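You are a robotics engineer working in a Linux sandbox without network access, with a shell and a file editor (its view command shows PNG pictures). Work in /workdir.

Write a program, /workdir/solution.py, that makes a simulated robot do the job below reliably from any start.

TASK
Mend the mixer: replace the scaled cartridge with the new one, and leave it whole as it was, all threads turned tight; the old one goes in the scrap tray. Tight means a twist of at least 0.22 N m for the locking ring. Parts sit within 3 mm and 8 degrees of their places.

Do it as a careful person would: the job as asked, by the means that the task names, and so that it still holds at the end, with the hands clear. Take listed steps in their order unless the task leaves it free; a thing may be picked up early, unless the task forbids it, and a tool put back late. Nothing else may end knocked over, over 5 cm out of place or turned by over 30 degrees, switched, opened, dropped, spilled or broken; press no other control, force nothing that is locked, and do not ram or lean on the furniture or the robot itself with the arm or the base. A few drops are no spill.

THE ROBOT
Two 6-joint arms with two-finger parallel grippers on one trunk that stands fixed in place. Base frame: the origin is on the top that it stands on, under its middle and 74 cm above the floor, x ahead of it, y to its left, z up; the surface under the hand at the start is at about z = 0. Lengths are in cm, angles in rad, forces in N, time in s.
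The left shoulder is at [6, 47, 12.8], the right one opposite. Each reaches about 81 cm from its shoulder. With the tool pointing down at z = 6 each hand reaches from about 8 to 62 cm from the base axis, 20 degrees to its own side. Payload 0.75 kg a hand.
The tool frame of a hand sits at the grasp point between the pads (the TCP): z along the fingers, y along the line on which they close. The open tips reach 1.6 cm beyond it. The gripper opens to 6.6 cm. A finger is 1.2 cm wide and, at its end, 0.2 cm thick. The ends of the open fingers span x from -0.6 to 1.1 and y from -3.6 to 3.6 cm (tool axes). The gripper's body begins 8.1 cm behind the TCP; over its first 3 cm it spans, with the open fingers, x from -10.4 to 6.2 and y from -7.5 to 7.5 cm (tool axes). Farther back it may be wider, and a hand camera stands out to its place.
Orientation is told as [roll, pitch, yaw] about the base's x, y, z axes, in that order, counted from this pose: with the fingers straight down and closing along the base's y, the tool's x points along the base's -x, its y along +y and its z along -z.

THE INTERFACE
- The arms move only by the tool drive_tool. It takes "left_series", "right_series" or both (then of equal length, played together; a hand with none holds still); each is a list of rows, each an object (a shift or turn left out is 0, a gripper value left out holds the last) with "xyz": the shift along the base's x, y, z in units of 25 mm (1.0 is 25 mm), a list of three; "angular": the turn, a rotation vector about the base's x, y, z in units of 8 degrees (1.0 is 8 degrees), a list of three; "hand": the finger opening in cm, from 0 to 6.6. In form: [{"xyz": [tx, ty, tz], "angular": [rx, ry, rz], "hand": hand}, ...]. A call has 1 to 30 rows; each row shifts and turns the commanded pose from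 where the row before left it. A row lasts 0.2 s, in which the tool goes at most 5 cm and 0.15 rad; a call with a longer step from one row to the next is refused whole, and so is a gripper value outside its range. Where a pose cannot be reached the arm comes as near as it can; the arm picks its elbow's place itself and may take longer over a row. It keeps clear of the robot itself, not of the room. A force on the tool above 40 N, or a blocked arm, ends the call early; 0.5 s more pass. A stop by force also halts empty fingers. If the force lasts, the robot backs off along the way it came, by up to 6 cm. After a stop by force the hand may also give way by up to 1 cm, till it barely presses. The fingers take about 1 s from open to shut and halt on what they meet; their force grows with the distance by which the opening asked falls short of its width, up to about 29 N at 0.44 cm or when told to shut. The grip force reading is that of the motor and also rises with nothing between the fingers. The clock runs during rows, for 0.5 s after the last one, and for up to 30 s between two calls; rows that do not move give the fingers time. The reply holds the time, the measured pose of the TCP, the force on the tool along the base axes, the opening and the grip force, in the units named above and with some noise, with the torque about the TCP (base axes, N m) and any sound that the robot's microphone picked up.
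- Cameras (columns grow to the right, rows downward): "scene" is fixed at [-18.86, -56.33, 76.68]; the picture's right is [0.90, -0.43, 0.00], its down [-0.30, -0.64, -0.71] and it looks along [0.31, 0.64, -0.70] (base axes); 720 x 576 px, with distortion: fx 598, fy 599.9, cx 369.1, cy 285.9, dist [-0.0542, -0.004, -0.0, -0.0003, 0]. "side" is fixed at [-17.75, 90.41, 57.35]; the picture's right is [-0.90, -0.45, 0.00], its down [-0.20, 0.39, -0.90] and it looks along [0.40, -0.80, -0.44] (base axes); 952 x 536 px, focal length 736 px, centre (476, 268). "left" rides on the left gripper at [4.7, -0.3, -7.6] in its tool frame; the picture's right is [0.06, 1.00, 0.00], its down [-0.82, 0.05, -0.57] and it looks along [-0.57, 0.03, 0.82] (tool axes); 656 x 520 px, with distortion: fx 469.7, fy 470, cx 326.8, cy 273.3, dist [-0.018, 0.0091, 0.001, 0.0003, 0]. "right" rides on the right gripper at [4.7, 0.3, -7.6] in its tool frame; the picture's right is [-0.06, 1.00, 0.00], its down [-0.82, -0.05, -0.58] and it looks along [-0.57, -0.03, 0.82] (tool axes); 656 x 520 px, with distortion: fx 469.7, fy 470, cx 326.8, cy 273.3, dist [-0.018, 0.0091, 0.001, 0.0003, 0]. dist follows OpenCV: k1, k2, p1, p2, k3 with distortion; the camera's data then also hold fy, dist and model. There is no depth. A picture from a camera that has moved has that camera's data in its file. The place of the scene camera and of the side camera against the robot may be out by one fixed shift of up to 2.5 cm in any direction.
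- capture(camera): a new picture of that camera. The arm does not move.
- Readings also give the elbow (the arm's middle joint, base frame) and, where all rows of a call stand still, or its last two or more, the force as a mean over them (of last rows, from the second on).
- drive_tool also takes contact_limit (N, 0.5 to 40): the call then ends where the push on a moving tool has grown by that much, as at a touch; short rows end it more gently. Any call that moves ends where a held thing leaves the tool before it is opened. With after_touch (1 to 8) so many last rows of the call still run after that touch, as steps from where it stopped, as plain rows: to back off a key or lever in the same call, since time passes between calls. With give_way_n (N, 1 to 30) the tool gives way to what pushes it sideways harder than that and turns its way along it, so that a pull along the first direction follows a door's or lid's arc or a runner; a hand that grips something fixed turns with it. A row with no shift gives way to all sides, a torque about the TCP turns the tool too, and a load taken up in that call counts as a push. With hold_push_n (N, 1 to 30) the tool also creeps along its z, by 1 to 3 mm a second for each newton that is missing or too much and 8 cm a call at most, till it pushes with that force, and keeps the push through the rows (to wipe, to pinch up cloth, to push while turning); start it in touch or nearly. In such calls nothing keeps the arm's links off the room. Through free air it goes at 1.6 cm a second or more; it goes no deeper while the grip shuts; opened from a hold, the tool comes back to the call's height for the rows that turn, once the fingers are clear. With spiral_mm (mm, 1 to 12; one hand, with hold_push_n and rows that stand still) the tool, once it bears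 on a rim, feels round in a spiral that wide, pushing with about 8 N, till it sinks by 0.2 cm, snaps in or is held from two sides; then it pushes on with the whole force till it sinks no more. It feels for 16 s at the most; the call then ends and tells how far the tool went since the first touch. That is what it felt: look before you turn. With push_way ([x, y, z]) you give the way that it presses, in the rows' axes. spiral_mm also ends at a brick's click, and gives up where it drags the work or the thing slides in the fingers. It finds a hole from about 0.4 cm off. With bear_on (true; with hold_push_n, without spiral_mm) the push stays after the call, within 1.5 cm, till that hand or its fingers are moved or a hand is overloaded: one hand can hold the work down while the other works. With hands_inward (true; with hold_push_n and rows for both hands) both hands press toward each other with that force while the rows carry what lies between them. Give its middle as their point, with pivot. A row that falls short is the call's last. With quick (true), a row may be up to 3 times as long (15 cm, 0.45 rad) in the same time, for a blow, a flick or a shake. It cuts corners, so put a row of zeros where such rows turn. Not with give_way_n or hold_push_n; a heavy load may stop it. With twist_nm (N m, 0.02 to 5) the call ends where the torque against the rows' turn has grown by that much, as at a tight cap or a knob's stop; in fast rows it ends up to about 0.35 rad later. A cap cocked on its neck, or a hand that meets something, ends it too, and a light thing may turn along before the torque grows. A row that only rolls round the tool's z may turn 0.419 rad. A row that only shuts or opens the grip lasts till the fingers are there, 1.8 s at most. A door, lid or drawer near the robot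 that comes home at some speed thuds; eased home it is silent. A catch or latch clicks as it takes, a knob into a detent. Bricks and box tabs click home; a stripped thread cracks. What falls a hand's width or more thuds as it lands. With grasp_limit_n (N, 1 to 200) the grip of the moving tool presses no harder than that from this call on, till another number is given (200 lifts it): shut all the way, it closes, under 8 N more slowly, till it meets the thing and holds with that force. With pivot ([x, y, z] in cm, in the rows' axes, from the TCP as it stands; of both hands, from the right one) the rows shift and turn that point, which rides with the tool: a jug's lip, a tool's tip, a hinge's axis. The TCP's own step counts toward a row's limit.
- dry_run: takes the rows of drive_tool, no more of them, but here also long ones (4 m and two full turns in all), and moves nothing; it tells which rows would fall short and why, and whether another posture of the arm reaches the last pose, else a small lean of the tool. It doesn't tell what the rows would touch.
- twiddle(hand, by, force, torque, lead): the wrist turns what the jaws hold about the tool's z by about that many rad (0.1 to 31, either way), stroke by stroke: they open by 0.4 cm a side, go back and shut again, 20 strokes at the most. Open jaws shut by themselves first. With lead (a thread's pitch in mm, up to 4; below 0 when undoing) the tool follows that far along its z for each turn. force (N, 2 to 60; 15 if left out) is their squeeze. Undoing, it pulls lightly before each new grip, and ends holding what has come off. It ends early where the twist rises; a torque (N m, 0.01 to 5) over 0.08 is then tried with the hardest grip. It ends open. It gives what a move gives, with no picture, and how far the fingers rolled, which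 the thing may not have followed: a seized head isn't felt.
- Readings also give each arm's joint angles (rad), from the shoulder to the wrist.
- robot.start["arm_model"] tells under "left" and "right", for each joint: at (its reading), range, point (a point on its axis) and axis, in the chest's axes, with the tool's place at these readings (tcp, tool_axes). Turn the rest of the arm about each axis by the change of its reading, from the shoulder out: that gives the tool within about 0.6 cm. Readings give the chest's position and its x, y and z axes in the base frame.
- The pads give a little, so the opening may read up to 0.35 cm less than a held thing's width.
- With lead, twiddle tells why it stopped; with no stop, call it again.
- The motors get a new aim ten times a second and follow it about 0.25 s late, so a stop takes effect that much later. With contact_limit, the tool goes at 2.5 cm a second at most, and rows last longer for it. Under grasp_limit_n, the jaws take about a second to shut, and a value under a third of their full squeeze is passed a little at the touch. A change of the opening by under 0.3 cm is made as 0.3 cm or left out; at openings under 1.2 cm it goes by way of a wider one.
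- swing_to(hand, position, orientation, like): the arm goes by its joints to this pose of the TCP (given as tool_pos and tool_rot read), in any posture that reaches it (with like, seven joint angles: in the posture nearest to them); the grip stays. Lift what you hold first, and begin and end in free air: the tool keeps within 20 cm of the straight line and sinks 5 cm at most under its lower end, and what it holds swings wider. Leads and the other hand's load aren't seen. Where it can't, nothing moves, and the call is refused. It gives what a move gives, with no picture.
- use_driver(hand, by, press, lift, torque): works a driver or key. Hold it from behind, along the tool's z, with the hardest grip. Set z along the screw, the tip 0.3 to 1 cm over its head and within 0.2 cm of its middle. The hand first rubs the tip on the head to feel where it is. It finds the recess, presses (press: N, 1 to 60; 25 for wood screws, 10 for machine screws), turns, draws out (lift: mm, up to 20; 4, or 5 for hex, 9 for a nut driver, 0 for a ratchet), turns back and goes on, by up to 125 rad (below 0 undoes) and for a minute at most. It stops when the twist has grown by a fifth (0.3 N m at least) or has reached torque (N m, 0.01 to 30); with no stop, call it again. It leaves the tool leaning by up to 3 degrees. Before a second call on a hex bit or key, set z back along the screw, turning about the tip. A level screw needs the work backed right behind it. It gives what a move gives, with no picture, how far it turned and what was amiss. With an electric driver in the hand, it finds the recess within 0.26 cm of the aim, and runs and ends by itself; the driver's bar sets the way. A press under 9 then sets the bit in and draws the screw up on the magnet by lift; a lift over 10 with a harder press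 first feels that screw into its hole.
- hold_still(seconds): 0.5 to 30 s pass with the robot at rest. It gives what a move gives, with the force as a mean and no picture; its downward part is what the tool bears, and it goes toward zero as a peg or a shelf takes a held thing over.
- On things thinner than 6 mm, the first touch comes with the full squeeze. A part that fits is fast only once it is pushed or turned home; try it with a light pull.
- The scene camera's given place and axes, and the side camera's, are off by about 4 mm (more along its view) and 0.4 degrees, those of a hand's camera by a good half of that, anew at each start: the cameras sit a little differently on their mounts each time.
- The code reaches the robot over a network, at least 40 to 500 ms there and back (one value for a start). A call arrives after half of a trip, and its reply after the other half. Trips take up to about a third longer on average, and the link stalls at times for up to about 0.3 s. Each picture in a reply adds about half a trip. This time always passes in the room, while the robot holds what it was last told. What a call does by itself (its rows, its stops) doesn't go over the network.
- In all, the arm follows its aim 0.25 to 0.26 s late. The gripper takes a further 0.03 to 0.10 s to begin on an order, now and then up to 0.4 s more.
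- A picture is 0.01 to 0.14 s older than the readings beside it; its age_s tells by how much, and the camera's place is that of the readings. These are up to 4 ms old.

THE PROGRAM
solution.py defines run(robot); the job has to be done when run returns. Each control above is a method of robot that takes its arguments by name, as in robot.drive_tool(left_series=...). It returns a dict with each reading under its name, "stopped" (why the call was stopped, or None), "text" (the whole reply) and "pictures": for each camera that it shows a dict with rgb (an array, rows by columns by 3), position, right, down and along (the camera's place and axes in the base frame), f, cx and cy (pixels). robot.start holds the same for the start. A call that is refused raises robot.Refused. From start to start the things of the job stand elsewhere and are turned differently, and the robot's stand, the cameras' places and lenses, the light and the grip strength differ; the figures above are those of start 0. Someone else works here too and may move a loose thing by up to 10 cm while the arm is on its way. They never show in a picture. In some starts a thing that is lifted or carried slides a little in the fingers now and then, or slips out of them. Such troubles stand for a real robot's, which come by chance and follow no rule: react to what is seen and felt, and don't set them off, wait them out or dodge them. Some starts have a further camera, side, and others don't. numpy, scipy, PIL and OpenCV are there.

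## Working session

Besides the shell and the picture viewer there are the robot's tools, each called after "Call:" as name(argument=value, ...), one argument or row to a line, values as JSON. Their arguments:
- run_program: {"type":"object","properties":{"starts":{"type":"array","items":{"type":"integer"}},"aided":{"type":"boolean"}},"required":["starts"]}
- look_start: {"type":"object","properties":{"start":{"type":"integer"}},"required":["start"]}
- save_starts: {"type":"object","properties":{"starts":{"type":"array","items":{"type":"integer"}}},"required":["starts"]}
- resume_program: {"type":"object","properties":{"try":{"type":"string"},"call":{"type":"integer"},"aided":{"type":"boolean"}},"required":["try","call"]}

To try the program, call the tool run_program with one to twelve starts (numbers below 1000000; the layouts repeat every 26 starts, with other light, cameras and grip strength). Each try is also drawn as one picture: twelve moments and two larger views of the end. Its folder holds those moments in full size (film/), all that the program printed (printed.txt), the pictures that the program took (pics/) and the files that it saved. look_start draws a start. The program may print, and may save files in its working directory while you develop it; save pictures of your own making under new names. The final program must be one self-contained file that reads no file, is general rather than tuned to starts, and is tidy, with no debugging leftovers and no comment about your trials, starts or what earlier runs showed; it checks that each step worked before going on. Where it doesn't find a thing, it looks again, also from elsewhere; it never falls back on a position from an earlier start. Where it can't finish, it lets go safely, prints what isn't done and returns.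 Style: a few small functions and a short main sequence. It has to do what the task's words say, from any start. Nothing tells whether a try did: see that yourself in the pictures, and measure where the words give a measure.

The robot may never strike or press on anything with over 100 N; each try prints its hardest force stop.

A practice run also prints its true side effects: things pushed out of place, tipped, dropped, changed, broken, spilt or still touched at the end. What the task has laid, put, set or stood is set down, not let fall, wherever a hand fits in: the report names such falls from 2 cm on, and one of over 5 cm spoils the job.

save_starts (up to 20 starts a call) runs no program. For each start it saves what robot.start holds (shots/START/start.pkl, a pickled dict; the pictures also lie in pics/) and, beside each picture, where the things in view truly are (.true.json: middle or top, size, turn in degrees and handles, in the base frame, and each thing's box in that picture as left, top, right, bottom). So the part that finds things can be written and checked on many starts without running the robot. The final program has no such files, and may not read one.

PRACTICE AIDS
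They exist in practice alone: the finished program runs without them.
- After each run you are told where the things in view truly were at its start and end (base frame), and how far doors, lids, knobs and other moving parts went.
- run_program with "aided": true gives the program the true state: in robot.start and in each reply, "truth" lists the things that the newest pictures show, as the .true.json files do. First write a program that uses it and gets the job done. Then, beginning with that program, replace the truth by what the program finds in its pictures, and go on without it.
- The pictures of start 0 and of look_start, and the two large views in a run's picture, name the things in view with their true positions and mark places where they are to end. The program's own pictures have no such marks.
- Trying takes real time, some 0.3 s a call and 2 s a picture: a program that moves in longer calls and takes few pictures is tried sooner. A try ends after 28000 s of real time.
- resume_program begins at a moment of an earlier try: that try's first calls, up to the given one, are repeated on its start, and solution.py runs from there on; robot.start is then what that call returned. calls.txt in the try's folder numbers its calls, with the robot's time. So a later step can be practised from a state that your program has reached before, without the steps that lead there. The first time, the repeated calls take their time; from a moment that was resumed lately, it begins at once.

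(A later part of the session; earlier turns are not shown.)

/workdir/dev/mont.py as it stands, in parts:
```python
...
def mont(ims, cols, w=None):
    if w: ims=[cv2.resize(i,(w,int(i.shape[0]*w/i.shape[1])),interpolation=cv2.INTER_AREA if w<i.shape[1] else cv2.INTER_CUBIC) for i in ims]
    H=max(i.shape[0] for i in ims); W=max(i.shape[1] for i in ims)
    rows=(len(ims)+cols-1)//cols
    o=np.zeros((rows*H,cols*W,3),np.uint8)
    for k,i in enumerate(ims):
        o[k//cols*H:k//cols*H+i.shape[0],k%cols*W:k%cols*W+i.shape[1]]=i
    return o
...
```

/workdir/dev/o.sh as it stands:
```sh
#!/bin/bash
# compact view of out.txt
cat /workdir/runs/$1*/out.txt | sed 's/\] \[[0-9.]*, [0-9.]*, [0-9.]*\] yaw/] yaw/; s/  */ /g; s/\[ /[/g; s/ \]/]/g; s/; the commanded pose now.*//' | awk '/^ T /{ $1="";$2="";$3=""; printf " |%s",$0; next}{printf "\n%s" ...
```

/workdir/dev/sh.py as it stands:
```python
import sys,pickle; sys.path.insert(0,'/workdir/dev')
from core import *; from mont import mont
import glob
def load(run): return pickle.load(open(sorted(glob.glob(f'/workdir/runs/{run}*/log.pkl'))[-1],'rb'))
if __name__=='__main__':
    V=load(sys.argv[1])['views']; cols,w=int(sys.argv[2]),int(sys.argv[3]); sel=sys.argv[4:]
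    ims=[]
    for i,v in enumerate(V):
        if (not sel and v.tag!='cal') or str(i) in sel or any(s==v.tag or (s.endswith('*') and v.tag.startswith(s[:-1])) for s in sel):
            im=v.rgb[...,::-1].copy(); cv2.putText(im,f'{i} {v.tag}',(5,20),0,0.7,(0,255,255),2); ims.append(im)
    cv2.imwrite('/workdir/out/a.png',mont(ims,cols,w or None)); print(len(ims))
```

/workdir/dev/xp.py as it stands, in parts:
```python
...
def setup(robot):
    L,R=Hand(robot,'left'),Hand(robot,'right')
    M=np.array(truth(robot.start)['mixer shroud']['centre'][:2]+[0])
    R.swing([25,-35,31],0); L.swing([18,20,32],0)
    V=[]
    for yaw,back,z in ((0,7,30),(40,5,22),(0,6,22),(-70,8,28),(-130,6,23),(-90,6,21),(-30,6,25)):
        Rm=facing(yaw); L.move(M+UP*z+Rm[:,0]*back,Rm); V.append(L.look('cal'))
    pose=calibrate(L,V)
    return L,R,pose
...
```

```bash
cd /workdir && dev/o.sh 010 200 | tail -n 120
```

```text
[l descend [9.32 22.52 4.4]] t=275.8 p=[9.27 22.5 4.37] tilt=[0.05 0.1] yaw=0.6 F=[-0.1 -0.1 2.6] T=[0.1 -0.06 0.06] w=4.5 g=0.2 
[l grip] t=277.1 p=[9.22 22.44 4.35] tilt=[-0.26 -0.12] yaw=0.6 F=[0.2 -0.4 6.] T=[0.19 0.03 0.01] w=2.35 g=29.8 
[l descend [15.32 11.62 17.]] t=288.6 p=[15.35 11.65 16.68] tilt=[-0.05 0.08] yaw=1.1 F=[0.2 -4.2 0.8] T=[-0.06 -0.06 -0.08] w=2.35 g=29.5 | [15.9, 11.9, 15.6] yaw -90.0 tilt 0 [12.3, 19.0]
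[l in] t=289.5 p=[15.35 11.68 16.57] tilt=[-0.04 0.14] yaw=1.2 F=[0.8 -2.9 2.7] T=[0.08 0.09 -0.04] w=2.35 g=30.0 | [15.9, 12.0, 15.5] yaw -90.0 tilt 0 [12.2, 18.8]
[l in] t=290.3 p=[15.33 11.67 16.39] tilt=[-0.04 0.14] yaw=1.1 F=[0.8 -3.2 3.1] T=[0.08 0.08 0.01] w=2.35 g=30.3 | [15.9, 12.0, 15.4] yaw -90.0 tilt 0 [12.0, 18.7]
[l in] t=291.0 p=[15.31 11.68 16.12] tilt=[0.06 -0.09] yaw=0.9 F=[-0.3 -2.4 2.7] T=[0.09 0.02 0.12] w=2.35 g=30.2 | [15.9, 12.0, 15.1] yaw -90.0 tilt 0 [11.8, 18.4]
[l in] t=291.8 p=[15.32 11.66 16.04] tilt=[0.06 -0.09] yaw=0.9 F=[0.3 0.5 3.1] T=[0.22 0.07 0.09] w=2.35 g=30.0 | [15.9, 12.0, 15.0] yaw -90.0 tilt 0 [11.7, 18.3]
[l in] t=292.6 p=[15.31 11.68 15.77] tilt=[0.06 -0.21] yaw=0.9 F=[-0.3 0.1 4.2] T=[0.19 0.1 0.09] w=2.35 g=30.1 | [15.9, 12.0, 14.7] yaw -90.0 tilt 0 [11.4, 18.0]
[l in] t=293.3 p=[15.33 11.68 15.48] tilt=[0.06 -0.21] yaw=0.9 F=[0.4 -0.4 3.7] T=[0.16 0.07 0.02] w=2.35 g=30.1 | [15.9, 12.0, 14.4] yaw -90.0 tilt 1 [11.1, 17.8]
[l in] t=294.1 p=[15.27 11.65 15.12] tilt=[-0.24 0.14] yaw=0.3 F=[-0.1 2.1 3.2] T=[0.12 -0.05 0.07] w=2.35 g=30.2 | [15.8, 11.9, 14.1] yaw -91.0 tilt 0 [10.8, 17.4]
[l in] t=294.9 p=[15.33 11.68 14.84] tilt=[-0.18 0.08] yaw=0.5 F=[0.3 0.7 4.5] T=[0.23 0.11 -0.09] w=2.35 g=30.4 | [15.9, 11.9, 13.8] yaw -90.0 tilt 0 [10.5, 17.1]
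[l in] t=295.6 p=[15.31 11.65 14.6] tilt=[-0.15 0.15] yaw=1.4 F=[-0.2 2.8 4.6] T=[0.23 0.13 -0.1] w=2.35 g=30.1 | [15.9, 11.9, 13.6] yaw -90.0 tilt 0 [10.3, 16.9]
[l in] t=296.4 p=[15.33 11.67 14.52] tilt=[-0.15 0.15] yaw=1.3 F=[0.6 -1.4 10.1] T=[0.35 0.2 0.1] w=2.35 g=29.4 | [15.9, 11.9, 13.5] yaw -90.0 tilt 0 [10.2, 16.8]
[l in] t=297.4 p=[15.33 11.69 14.52] tilt=[0.34 -0.39] yaw=0.8 F=[-0.2 2.9 12.2] T=[0.42 0.24 0.03] w=2.35 g=30.7 | [15.9, 12.0, 13.5] yaw -90.0 tilt 0 [10.2, 16.8]
[l in] t=298.3 p=[15.32 11.67 14.51] tilt=[0.35 0.01] yaw=0.7 F=[-1.3 9.9 13.8] T=[0.25 0. -0.06] w=2.35 g=30.0 | [15.9, 11.9, 13.5] yaw -90.0 tilt 0 [10.2, 16.8]
[l in] t=299.1 p=[15.33 11.67 14.51] tilt=[0.24 -0.1] yaw=0.8 F=[-4.2 12.4 15.2] T=[0.18 -0.09 0.06] w=2.35 g=30.5 | [15.9, 11.9, 13.5] yaw -90.0 tilt 0 [10.2, 16.8] | [15.9, 11.9, 13.5] yaw -90.0 til
[l descend [27.22 0.62 2.4]] t=311.1 p=[27.26 0.6 2.39] tilt=[0.13 0.01] yaw=80.0 F=[1.5 -1.3 2.8] T=[0. 0.07 -0.06] w=6.55 g=0.0 
[l grip] t=312.3 p=[27.23 0.67 2.37] tilt=[0.13 0.25] yaw=79.9 F=[1.5 -3.1 5.9] T=[0.2 0.22 -0.04] w=3.88 g=30.0 
[l descend [15.32 11.62 15.8]] t=326.8 p=[15.34 11.65 15.53] tilt=[-0.01 -0.04] yaw=80.0 F=[-1.9 4.9 -1.9] T=[-0.1 -0.11 0.05] w=3.88 g=29.9 | [16.0, 11.9, 14.5] yaw -31.0 tilt 0 [13.1, 15.9]
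[l in] t=327.7 p=[15.36 11.55 15.5] tilt=[0.05 -0.29] yaw=80.0 F=[0.6 -1.8 2.4] T=[0.09 -0.03 0.07] w=3.88 g=29.8 | [16.0, 11.8, 14.5] yaw -31.0 tilt 0 [13.0, 15.9]
[l in] t=328.4 p=[15.33 11.61 15.31] tilt=[0.17 -0.31] yaw=80.0 F=[0.4 -1.3 2.] T=[0.09 -0.07 0.01] w=3.88 g=29.9 | [16.0, 11.9, 14.2] yaw -31.0 tilt 1 [12.8, 15.7]
[l in] t=329.2 p=[15.23 11.63 15.12] tilt=[-0.29 -0.21] yaw=80.0 F=[-0.4 -0.7 2.3] T=[0.06 -0.07 0.04] w=3.88 g=29.9 | [15.9, 11.9, 14.1] yaw -31.0 tilt 1 [12.6, 15.5]
[l in] t=330.0 p=[15.29 11.57 14.88] tilt=[-0.06 -0.02] yaw=80.0 F=[0.1 -0.4 1.6] T=[0.05 0.09 -0.01] w=3.88 g=29.8 | [16.0, 11.8, 13.8] yaw -31.0 tilt 0 [12.4, 15.2]
[l in] t=330.7 p=[15.36 11.73 14.58] tilt=[0.05 0.24] yaw=79.9 F=[0.3 -0.2 2.3] T=[0.07 0.08 0.02] w=3.88 g=30.2 | [16.0, 12.0, 13.5] yaw -31.0 tilt 0 [12.1, 14.9]
[l in] t=331.5 p=[15.35 11.68 14.31] tilt=[0.03 0.13] yaw=79.9 F=[-0.5 -0.7 2.6] T=[0.08 -0.03 -0.04] w=3.88 g=29.7 | [16.0, 12.0, 13.3] yaw -31.0 tilt 0 [11.9, 14.7]
[l in] t=332.2 p=[15.35 11.71 14.09] tilt=[-0.02 0.44] yaw=79.9 F=[-0.1 2.9 3.8] T=[-0.03 -0.14 -0.01] w=3.88 g=29.9 | [16.0, 12.0, 13.0] yaw -31.0 tilt 0 [11.6, 14.4]
[l in] t=333.0 p=[15.36 11.71 14.08] tilt=[-0.05 0.32] yaw=79.9 F=[-0.1 1.4 11.3] T=[0.48 0.03 0.06] w=3.88 g=29.9 | [16.0, 12.0, 13.0] yaw -31.0 tilt 0 [11.6, 14.4]
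[l in] t=333.9 p=[15.35 11.72 14.07] tilt=[0.21 -0.43] yaw=80.4 F=[-0.6 3.9 16.3] T=[0.52 0.14 -0.01] w=3.88 g=30.8 | [16.0, 12.0, 13.0] yaw -31.0 tilt 0 [11.6, 14.4]
[l roll] t=336.4 p=[15.35 11.71 14.03] tilt=[0.14 -0.43] yaw=5.8 F=[-2.9 11.8 10.5] T=[-0.04 -0.08 0.1] w=3.88 g=30.2 | [16.0, 12.0, 13.0] yaw -106.0 tilt 0 [11.6, 14.4]
[l roll] t=338.7 p=[15.34 11.7 14.] tilt=[0.09 -0.34] yaw=-68.7 F=[-1. 5.1 12.2] T=[0.25 0.28 0.13] w=3.88 g=30.4 | [16.0, 12.0, 13.0] yaw 180.0 tilt 0 [11.6, 14.4]
[l roll] t=341.1 p=[15.33 11.71 13.96] tilt=[0.06 -0.33] yaw=-144.0 F=[-2.3 9.4 9.2] T=[0.09 0.22 0.15] w=3.88 g=29.9 | [16.0, 12.0, 12.9] yaw 104.0 tilt 0 [11.5, 14.3]
[l roll] t=343.4 p=[15.32 11.71 13.89] tilt=[0.18 -0.21] yaw=140.8 F=[-1. 4.9 13.3] T=[0.25 0.1 0.08] w=3.88 g=29.8 | [16.0, 12.0, 12.9] yaw 29.0 tilt 0 [11.5, 14.3]
[l settle8 [15.32 11.62 13.89]] t=354.7 p=[15.3 11.73 13.94] tilt=[-0.17 0.06] yaw=80.0 F=[0.7 3. 0.8] T=[-0.05 -0.11 -0.02] w=5.47 g=0.0 
[l roll] t=359.6 p=[15.34 11.69 13.9] tilt=[-0.11 0.14] yaw=6.4 F=[0.6 3.5 0.2] T=[-0.33 -0.01 0.11] w=3.9 g=29.9 | [16.0, 12.0, 12.9] yaw -45.0 tilt 0 [11.5, 14.3]
[l roll] t=362.0 p=[15.34 11.66 13.85] tilt=[0.02 0.24] yaw=-68.7 F=[-0.3 3.4 -1.8] T=[-0.28 -0.05 0.17] w=3.9 g=29.6 | [16.0, 12.0, 12.8] yaw -120.0 tilt 0 [11.4, 14.2]
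[l roll] t=364.3 p=[15.31 11.67 13.82] tilt=[0.28 0.5] yaw=-144.1 F=[0.2 3.5 -0.1] T=[-0.38 -0.25 0.12] w=3.9 g=29.3 | [16.0, 12.0, 12.8] yaw 165.0 tilt 0 [11.4, 14.2]
[l roll] t=366.7 p=[15.31 11.69 13.81] tilt=[0.43 0.75] yaw=141.2 F=[1.3 -0.9 3.8] T=[-0.02 0.09 0.14] w=3.9 g=29.2 | [16.0, 12.0, 12.8] yaw 91.0 tilt 0 [11.4, 14.2]
[l settle8 [15.32 11.62 13.81]] t=377.9 p=[15.21 11.59 13.88] tilt=[0.21 -0.19] yaw=80.2 F=[-0.3 5.7 -1.9] T=[0.12 0.05 -0.06] w=5.5 g=0.1 
[l roll] t=381.8 p=[15.22 11.7 13.89] tilt=[-0.17 0.07] yaw=6.0 F=[-1.7 7.9 0.7] T=[-0.45 -0.02 0.17] w=3.92 g=30.4 | [16.0, 12.0, 12.7] yaw 17.0 tilt 0 [11.3, 14.1]
[l roll] t=384.1 p=[15.29 11.81 13.85] tilt=[0.06 0.49] yaw=-68.8 F=[-1.1 8.3 -0.5] T=[-0.19 0. 0.14] w=3.92 g=29.6 | [16.0, 12.0, 12.7] yaw -58.0 tilt 0 [11.3, 14.1]
[l roll] t=386.5 p=[15.41 11.74 13.82] tilt=[0.36 0.35] yaw=-144.3 F=[0.1 2.9 0.1] T=[-0.07 -0.31 0.09] w=3.92 g=30.4 | [16.0, 12.0, 12.7] yaw -133.0 tilt 0 [11.3, 14.1]
[l roll] t=388.9 p=[15.4 11.63 13.78] tilt=[0.29 0.] yaw=140.9 F=[0. -0.2 2.] T=[0.17 -0.1 0.07] w=3.92 g=30.4 | [16.0, 12.0, 12.7] yaw 152.0 tilt 0 [11.3, 14.1]
[l settle2 [15.32 11.62 13.78]] t=395.5 p=[15.34 11.62 13.84] tilt=[0.15 0.06] yaw=80.5 F=[-0.3 -2. -0.1] T=[-0.1 -0.01 -0.04] w=5.53 g=0.1 
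[l roll] t=399.6 p=[15.29 11.7 13.78] tilt=[-0.05 0.2] yaw=6.3 F=[-2.1 5.6 -1.1] T=[-0.46 -0.02 0.14] w=3.88 g=29.1 | [16.0, 12.0, 12.6] yaw 77.0 tilt 0 [11.2, 14.0]
[l roll] t=401.9 p=[15.31 11.75 13.77] tilt=[-0.02 0.35] yaw=-68.7 F=[-2.6 2.1 0.3] T=[-0.18 -0.08 0.15] w=3.88 g=29.0 | [16.0, 12.0, 12.6] yaw 2.0 tilt 0 [11.2, 14.0]
[l roll] t=404.1 p=[15.48 11.96 13.79] tilt=[0.27 0.97] yaw=-120.9 F=[0.3 0.6 2.7] T=[0.02 -0.15 -0.35] w=3.88 g=29.0 {'stopped': 'stopped in row 8 (left hand): the torque grew by the amount asked; th
[l more] t=404.8 p=[15.47 11.95 13.79] tilt=[0.21 0.87] yaw=-120.8 F=[0.3 2.4 0.2] T=[-0.06 -0.12 -0.01] w=3.88 g=29.3 | [16.0, 12.0, 12.6] yaw -49.0 tilt 0 [11.2, 14.0]
[l more] t=405.6 p=[15.47 11.95 13.79] tilt=[0.21 0.87] yaw=-120.8 F=[-0.4 1.1 0.2] T=[0. -0.3 0.4] w=3.88 g=28.9 | [16.0, 12.0, 12.6] yaw -49.0 tilt 0 [11.2, 14.0]
[l more] t=406.4 p=[15.49 11.96 13.79] tilt=[0.03 0.83] yaw=-121.5 F=[-0.5 3.4 1.9] T=[0.04 -0.2 0.56] w=3.88 g=28.9 | [16.0, 12.0, 12.6] yaw -49.0 tilt 0 [11.2, 14.0]
[l more] t=407.1 p=[15.48 11.93 13.79] tilt=[0. 0.82] yaw=-122.7 F=[-0.2 -0.8 6.2] T=[0.28 -0.01 0.58] w=3.88 g=29.4 | [16.0, 12.0, 12.6] yaw -50.0 tilt 0 [11.2, 14.0]
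[l more] t=407.9 p=[15.47 11.92 13.79] tilt=[-0.08 0.72] yaw=-123.2 F=[0.3 -3.4 6.7] T=[0.38 0.04 0.56] w=3.88 g=29.2 | [16.0, 12.0, 12.6] yaw -50.0 tilt 0 [11.2, 14.0]
[l more] t=408.6 p=[15.49 11.93 13.79] tilt=[-0.14 0.66] yaw=-124.5 F=[-0.3 2.3 0.1] T=[-0.08 -0.2 0.55] w=3.9 g=29.7 | [16.0, 12.0, 12.6] yaw -50.0 tilt 0 [11.2, 14.0]
[l more] t=409.4 p=[15.51 11.95 13.79] tilt=[-0.09 0.74] yaw=-125.4 F=[-1.8 3.4 1.6] T=[-0.07 -0.01 0.64] w=3.9 g=29.1 | [16.0, 12.0, 12.6] yaw -50.0 tilt 0 [11.2, 14.0]
[l more] t=410.2 p=[15.53 11.96 13.79] tilt=[-0.08 0.77] yaw=-126.4 F=[-0.6 3.3 1.2] T=[-0.04 0.01 0.55] w=3.88 g=28.8 | [16.0, 12.0, 12.6] yaw -50.0 tilt 0 [11.2, 14.0]
```

```bash
cd /workdir && tail -n 5 runs/010_start2/calls.txt; cat runs/010_start2/printed.txt | tail; sed -n 378,392p runs/011_start2/calls.txt; python3 - <<'E'
import sys; sys.path.insert(0,'dev')
from sh import *
for run in ('010','011'):
  for v in load(run)['views']:
    print(run,v.tag,[(o['name'],o.get('centre'),o['yaw'],o.get('foot_top_z')) for o in v.truth if 'ring' in o['name'] or 'scaled' in o['name']])
E
```

```text
379 407.1 s drive_tool
380 407.9 s drive_tool
381 408.6 s drive_tool
382 409.4 s drive_tool
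383 410.2 s drive_tool
378 409.2 s drive_tool
379 409.9 s drive_tool
380 410.7 s drive_tool
381 411.5 s drive_tool
382 412.2 s drive_tool
383 413.0 s drive_tool
384 414.1 s hold_still
385 415.0 s drive_tool
386 416.4 s drive_tool
387 419.1 s swing_to
388 419.9 s drive_tool
389 421.4 s drive_tool
390 423.2 s drive_tool
391 424.2 s drive_tool
392 424.9 s drive_tool
010 scaled at [('scaled cartridge', [9.8, 22.7, 3.3], -91.0, [0.0, 6.6])]
010 scaled grip [('scaled cartridge', [9.8, 22.8, 3.3], -90.0, [0.0, 6.6])]
010 scaled above [('scaled cartridge', [15.9, 11.9, 15.6], -90.0, [12.3, 19.0])]
010 scaled in [('scaled cartridge', [15.9, 11.9, 13.5], -90.0, [10.2, 16.8])]
010 ring at [('locking ring', [27.8, 0.9, 1.4], -31.0, [0.0, 2.8])]
010 ring grip [('locking ring', [27.8, 0.9, 1.4], -31.0, [0.0, 2.8])]
010 ring above [('locking ring', [16.0, 11.9, 14.5], -31.0, [13.1, 15.9]), ('scaled cartridge', [15.9, 11.9, 13.5], -90.0, [10.2, 16.8])]
010 ring in [('locking ring', [16.0, 12.0, 13.0], -31.0, [11.6, 14.4]), ('scaled cartridge', [15.9, 11.9, 13.5], -90.0, [10.2, 16.8])]
011 limiter at [('locking ring', [16.0, 12.0, 12.7], -77.0, [11.3, 14.1]), ('scaled cartridge', [15.9, 12.0, 13.5], -90.0, [10.2, 16.8])]
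011 limiter grip [('locking ring', [16.0, 12.0, 12.7], -77.0, [11.3, 14.1]), ('scaled cartridge', [15.9, 12.0, 13.5], -90.0, [10.2, 16.8])]
011 limiter above [('locking ring', [16.0, 12.0, 12.7], -77.0, [11.3, 14.1]), ('scaled cartridge', [15.9, 12.0, 13.5], -90.0, [10.2, 16.8])]
011 limiter in [('locking ring', [16.0, 12.0, 12.7], -77.0, [11.3, 14.1]), ('scaled cartridge', [15.9, 11.9, 13.5], -90.0, [10.2, 16.8])]
011 shroud at [('locking ring', [16.0, 12.0, 12.7], -77.0, [11.3, 14.1]), ('scaled cartridge', [15.9, 11.9, 13.5], -90.0, [10.2, 16.8])]
011 shroud grip [('locking ring', [16.0, 12.0, 12.7], -77.0, [11.3, 14.1]), ('scaled cartridge', [15.9, 11.9, 13.5], -90.0, [10.2, 16.8])]
011 shroud above [('locking ring', [16.0, 12.0, 12.7], -76.0, [11.3, 14.1]), ('scaled cartridge', [15.9, 11.9, 13.5], -90.0, [10.2, 16.8])]
011 shroud in [('locking ring', [16.0, 12.0, 12.7], -76.0, [11.3, 14.1]), ('scaled cartridge', [15.9, 11.9, 13.5], -90.0, [10.2, 16.8])]
011 handle at [('locking ring', [16.0, 12.0, 12.7], -76.0, [11.3, 14.1]), ('scaled cartridge', [15.9, 11.9, 13.5], -90.0, [10.2, 16.8])]
011 handle grip [('locking ring', [16.0, 12.0, 12.7], -76.0, [11.3, 14.1]), ('scaled cartridge', [15.9, 11.9, 13.5], -90.0, [10.2, 16.8])]
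011 handle above [('locking ring', [16.0, 12.0, 12.7], -76.0, [11.3, 14.1]), ('scaled cartridge', [15.9, 11.9, 13.5], -90.0, [10.2, 16.8])]
011 handle in [('locking ring', [16.0, 12.0, 12.7], -76.0, [11.3, 14.1]), ('scaled cartridge', [15.8, 12.0, 13.5], -87.0, [10.2, 16.8])]
011 end [('locking ring', [16.0, 12.0, 12.7], -76.0, [11.3, 14.1]), ('scaled cartridge', [15.8, 12.0, 13.5], -87.0, [10.2, 16.8])]
```

```bash
cd /workdir
grep -h "stopped" runs/010_start2/out.txt | head; python3 - <<'E'
import json,numpy as np,cv2,glob
ims=[]
for s in range(20):
    T={}
    for f in glob.glob(f'shots/{s}/pics/*.true.json'):
        for o in json.load(open(f))['things']: T[o['name']]=o
    k=3.6; im=np.full((int(75*k),int(125*k),3),235,np.uint8)
    P=lambda x,y:(int((70-y)*k),int((65-x)*k))
    cv2.circle(im,P(6,47),int(57*k),(200,200,255),1); cv2.circle(im,P(6,-47),int(57*k),(255,200,200),1)
    cv2.circle(im,P(0,0),int(5.5*k),(0,0,0),1); cv2.circle(im,P(6,47),int(10*k),(0,0,0),1); cv2.circle(im,P(6,-47),int(10*k),(0,0,0),1)
    for n,o in T.items():
        if 'centre' not in o: continue
        a=np.radians(o['yaw']); R=np.array([[np.cos(a),-np.sin(a)],[np.sin(a),np.cos(a)]]); h=np.array(o['size'][:2])/2
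        pts=np.array([P(*(o['centre'][:2]+R@(h*c))) for c in ([1,1],[1,-1],[-1,-1],[-1,1])])
        col={'new cartridge':(255,0,0),'scrap tray':(0,180,220),'mixer leaflet':(0,0,200)}.get(n,(80,80,80))
        cv2.polylines(im,[pts],True,col,2 if n=='new cartridge' else 1)
        if n=='mixer shroud':
            x,y=o['centre'][:2]; cv2.rectangle(im,P(x+6,y+7),P(x-6,y-7),(0,120,0),1)
    cv2.putText(im,str(s)+' '+str(len(T)),(5,20),0,.6,(0,0,0),1); cv2.rectangle(im,(0,0),im.shape[1::-1],(0,0,0),1)
    ims.append(im)
    print(s,sorted(T))
cv2.imwrite('out/a.png',np.vstack([np.hstack(ims[i:i+4]) for i in range(0,20,4)]))
E
```

```text
[l roll] t=404.1 p=[15.48 11.96 13.79] tilt=[0.27 0.97] yaw=-120.9 F=[0.3 0.6 2.7] T=[ 0.02 -0.15 -0.35] w=3.88 g=29.0 {'stopped': 'stopped in row 8 (left hand): the torque grew by the amount asked; the commanded pose is now the measured one'}
0 ['marker pen', 'mixer handle', 'mixer leaflet', 'mixer shroud', 'new cartridge', 'scrap', 'scrap tray']
1 ['mixer handle', 'mixer leaflet', 'mixer shroud', 'new cartridge', 'notebook', 'scrap']
2 ['mixer handle', 'mixer leaflet', 'mixer shroud', 'new cartridge', 'notebook', 'scrap', 'scrap tray']
3 ['mixer handle', 'mixer leaflet', 'mixer shroud', 'new cartridge', 'notebook', 'scrap', 'scrap tray']
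4 ['mixer handle', 'mixer leaflet', 'mixer shroud', 'new cartridge', 'notebook', 'scrap', 'scrap tray']
5 ['mixer handle', 'mixer leaflet', 'mixer shroud', 'new cartridge', 'notebook', 'scrap']
6 ['mixer handle', 'mixer leaflet', 'mixer shroud', 'new cartridge', 'notebook', 'scrap', 'scrap tray']
7 ['marker pen', 'mixer handle', 'mixer leaflet', 'mixer shroud', 'new cartridge', 'notebook', 'scrap', 'scrap tray']
8 ['mixer handle', 'mixer leaflet', 'mixer shroud', 'new cartridge', 'notebook', 'scrap', 'scrap tray']
9 ['mixer handle', 'mixer leaflet', 'mixer shroud', 'new cartridge', 'notebook', 'scrap']
10 ['marker pen', 'mixer handle', 'mixer leaflet', 'mixer shroud', 'new cartridge', 'scrap', 'scrap tray']
11 ['mixer handle', 'mixer leaflet', 'mixer shroud', 'new cartridge', 'notebook', 'scrap']
12 ['mixer handle', 'mixer leaflet', 'mixer shroud', 'new cartridge', 'notebook', 'scrap', 'scrap tray']
13 ['mixer handle', 'mixer leaflet', 'mixer shroud', 'new cartridge', 'notebook', 'scrap']
14 ['mixer handle', 'mixer leaflet', 'mixer shroud', 'new cartridge', 'notebook', 'scrap', 'scrap tray']
15 ['mixer handle', 'mixer leaflet', 'mixer shroud', 'new cartridge', 'notebook', 'scrap']
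16 ['mixer handle', 'mixer leaflet', 'mixer shroud', 'new cartridge', 'notebook', 'scrap']
17 ['mixer handle', 'mixer leaflet', 'mixer shroud', 'new cartridge', 'notebook', 'scrap']
18 ['mixer handle', 'mixer leaflet', 'mixer shroud', 'new cartridge', 'notebook', 'scrap', 'scrap tray']
19 ['marker pen', 'mixer handle', 'mixer leaflet', 'mixer shroud', 'new cartridge', 'scrap', 'scrap tray']
```

View /workdir/out/a.png

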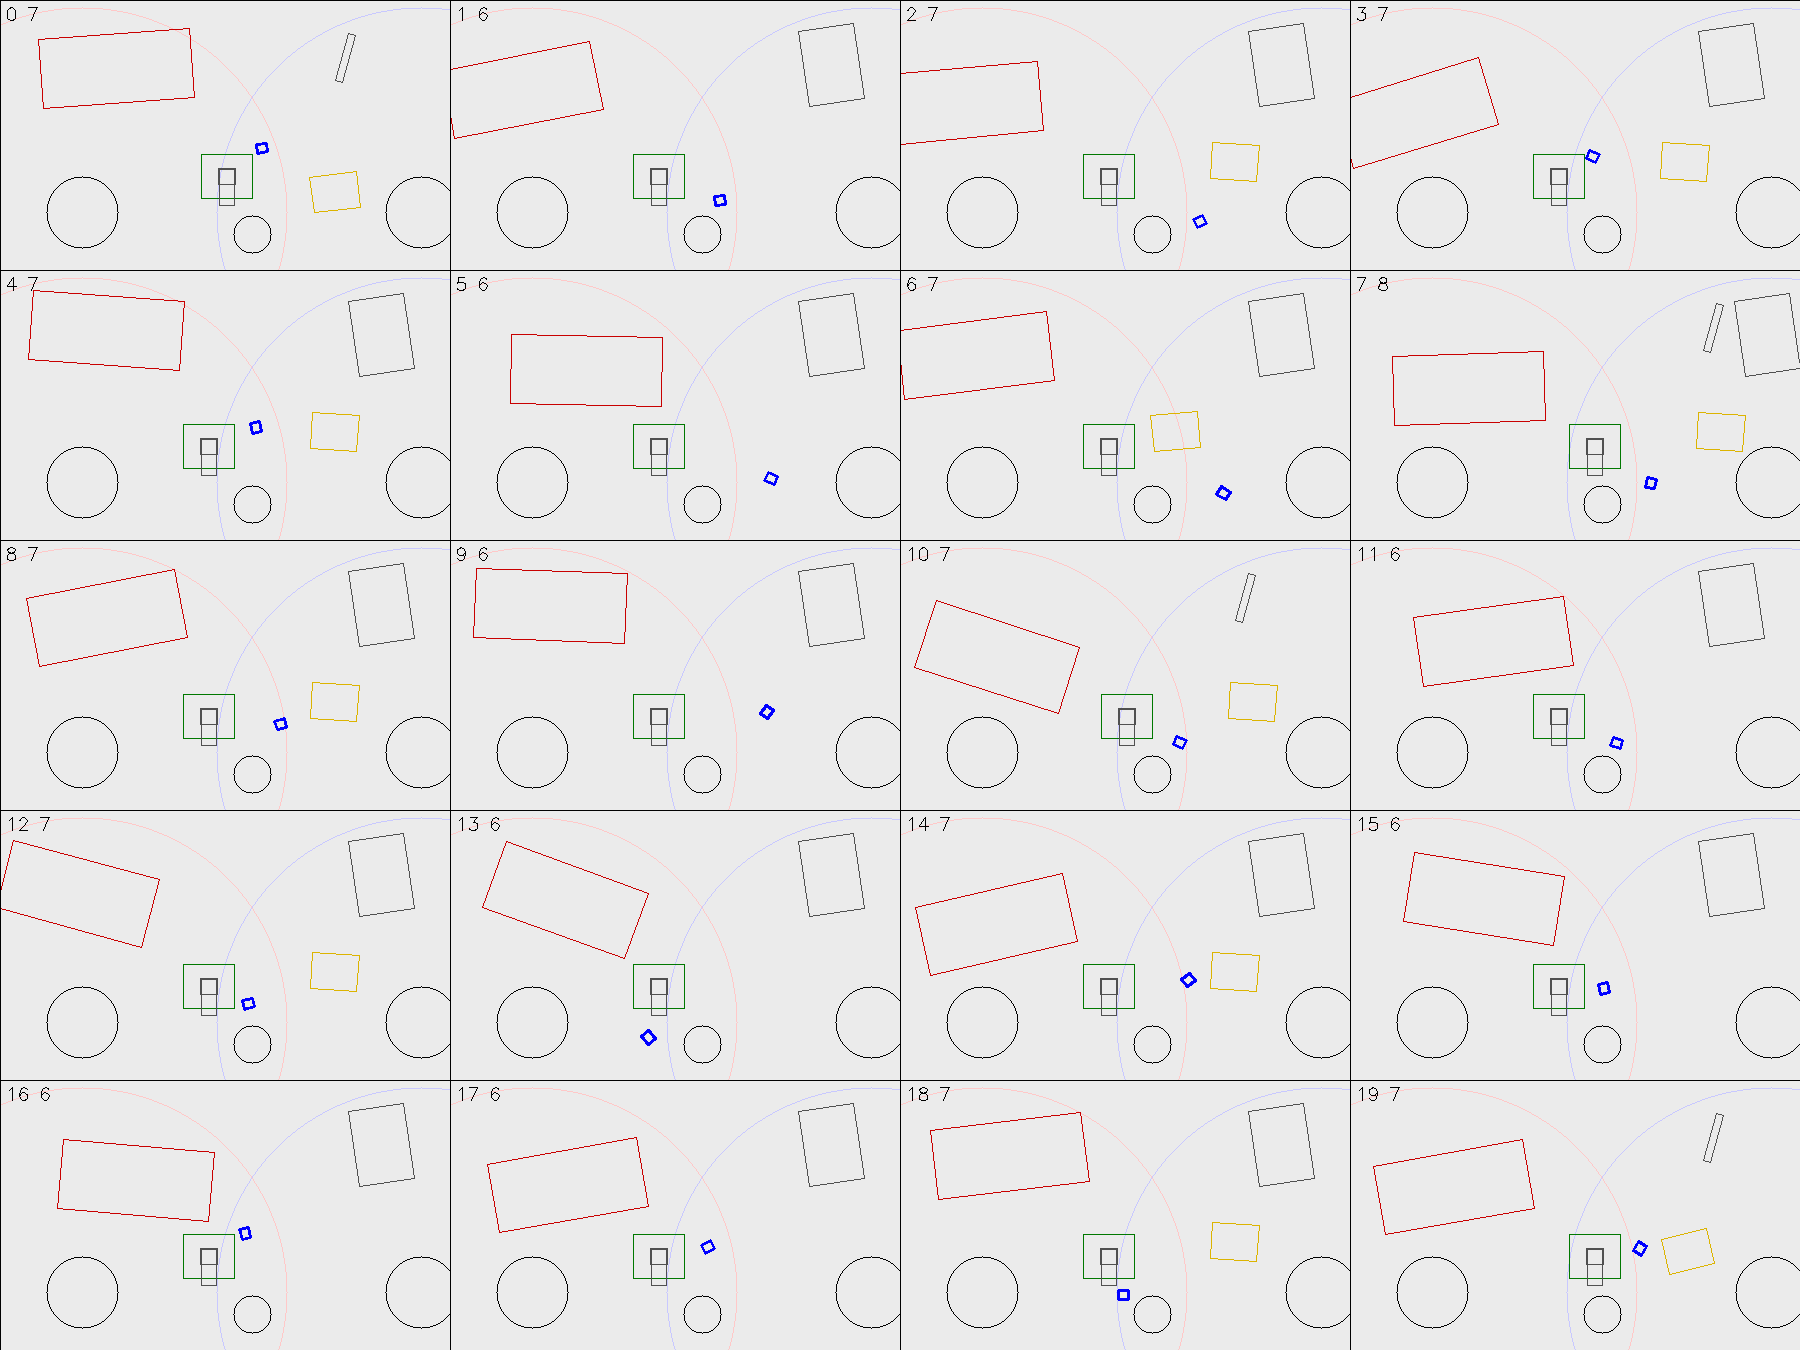

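```bash
cd /workdir && cat dev/vis.py dev/mont.py; ls runs/011_start2/film runs/011_start2/pics | head -40; python3 - <<'E'
import pickle,cv2,numpy as np,sys
sys.path.insert(0,'dev')
from mont import mont
ims=[]
for s in (13,18,5,16):
    st=pickle.load(open(f'shots/{s}/start.pkl','rb'))
    for c in ('scene','side'):
        if c in st['pictures']:
            im=st['pictures'][c]['rgb']; ims.append(np.clip((im/255.)**.7*270,0,255).astype(np.uint8)[...,::-1].copy())
print([i.shape for i in ims])
ims=[cv2.copyMakeBorder(i,0,600-i.shape[0],0,960-i.shape[1],0) for i in ims]
cv2.imwrite('out/a.png',mont(ims,2,None))
E
```

```text
import numpy as np, cv2, pickle, sys
from scipy.spatial.transform import Rotation as Rot
from scipy.optimize import least_squares
from scipy.ndimage import map_coordinates
sys.path.insert(0,'/workdir/dev')
from lib import pose, rv, ori
from mont import mont
def campose(pic):
    C=np.array([pic['right'],pic['down'],pic['along']],float).T
    U,_,Vt=np.linalg.svd(C)
    return np.array(pic['position'],float),U@Vt
def proj(pic,p,C,X):
    q=(np.asarray(X,float)-p)@C
    x=q[...,0]/q[...,2]; y=q[...,1]/q[...,2]
    k1,k2,p1,p2,k3=pic.get('dist',np.zeros(5)); r2=x*x+y*y
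    s=1+k1*r2+k2*r2*r2+k3*r2**3
    return np.stack([pic['f']*(x*s+2*p1*x*y+p2*(r2+2*x*x))+pic['cx'],pic.get('fy',pic['f'])*(y*s+p1*(r2+2*y*y)+2*p2*x*y)+pic['cy']],-1)
def ray(pic,C,uv):
    K=np.array([[pic['f'],0,pic['cx']],[0,pic.get('fy',pic['f']),pic['cy']],[0,0,1]])
    u=cv2.undistortPoints(np.array(uv,float).reshape(-1,1,2),K,np.array(pic.get('dist',np.zeros(5)),float))[:,0]
    d=np.c_[u,np.ones(len(u))]@C.T
    return d/np.linalg.norm(d,axis=1,keepdims=True)
def samp(img,uv): return map_coordinates(img,[uv[...,1],uv[...,0]],order=1,mode='nearest')
def move(p,C,x): return p+x[:3],Rot.from_rotvec(x[3:6]).as_matrix()@C
def zoom(rgb,c,half,s):
    M=np.array([[s,0,-(c[0]-half)*s+(s-1)/2],[0,s,-(c[1]-half)*s+(s-1)/2]],float)
    return cv2.warpAffine(rgb[...,::-1].copy(),M,(int(2*half*s),)*2,flags=cv2.INTER_CUBIC),M
def draw(im,uv,col=(0,255,0),M=None,r=1):
    for u in np.reshape(uv,(-1,2)):
        if M is not None: u=M@np.r_[u,1]
        if np.all(np.abs(u)<1e4): cv2.circle(im,(int(round(u[0]*16)),int(round(u[1]*16))),int(r*16),col,-1,cv2.LINE_AA,4)
import cv2, numpy as np, sys
def mont(ims, cols, w=None):
    if w: ims=[cv2.resize(i,(w,int(i.shape[0]*w/i.shape[1])),interpolation=cv2.INTER_AREA if w<i.shape[1] else cv2.INTER_CUBIC) for i in ims]
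    H=max(i.shape[0] for i in ims); W=max(i.shape[1] for i in ims)
    rows=(len(ims)+cols-1)//cols
    o=np.zeros((rows*H,cols*W,3),np.uint8)
    for k,i in enumerate(ims):
        o[k//cols*H:k//cols*H+i.shape[0],k%cols*W:k%cols*W+i.shape[1]]=i
    return o
if __name__=='__main__':
    out,cols,w=sys.argv[1],int(sys.argv[2]),int(sys.argv[3])
    ims=[]
    for f in sys.argv[4:]:
        i=cv2.imread(f); cv2.putText(i,f[-32:],(5,18),0,0.6,(0,255,255),2); ims.append(i)
    cv2.imwrite(out,mont(ims,cols,w or None))
runs/011_start2/film:
00_264s.png
01_279s.png
02_294s.png
03_326s.png
04_344s.png
05_363s.png
06_384s.png
07_407s.png
08_429s.png
09_476s.png
10_501s.png
11_522s.png

runs/011_start2/pics:
448_left.json
448_left.png
450_left.json
450_left.png
460_left.json
460_left.png
471_left.json
471_left.png
483_left.json
483_left.png
485_left.json
485_left.png
502_left.json
502_left.png
514_left.json
514_left.png
523_left.json
523_left.png
525_left.json
525_left.png
536_left.json
536_left.png
553_left.json
553_left.png
556_left.json
[(576, 720, 3), (536, 952, 3), (576, 720, 3), (536, 952, 3), (576, 720, 3), (536, 952, 3), (576, 720, 3), (536, 952, 3)]
```

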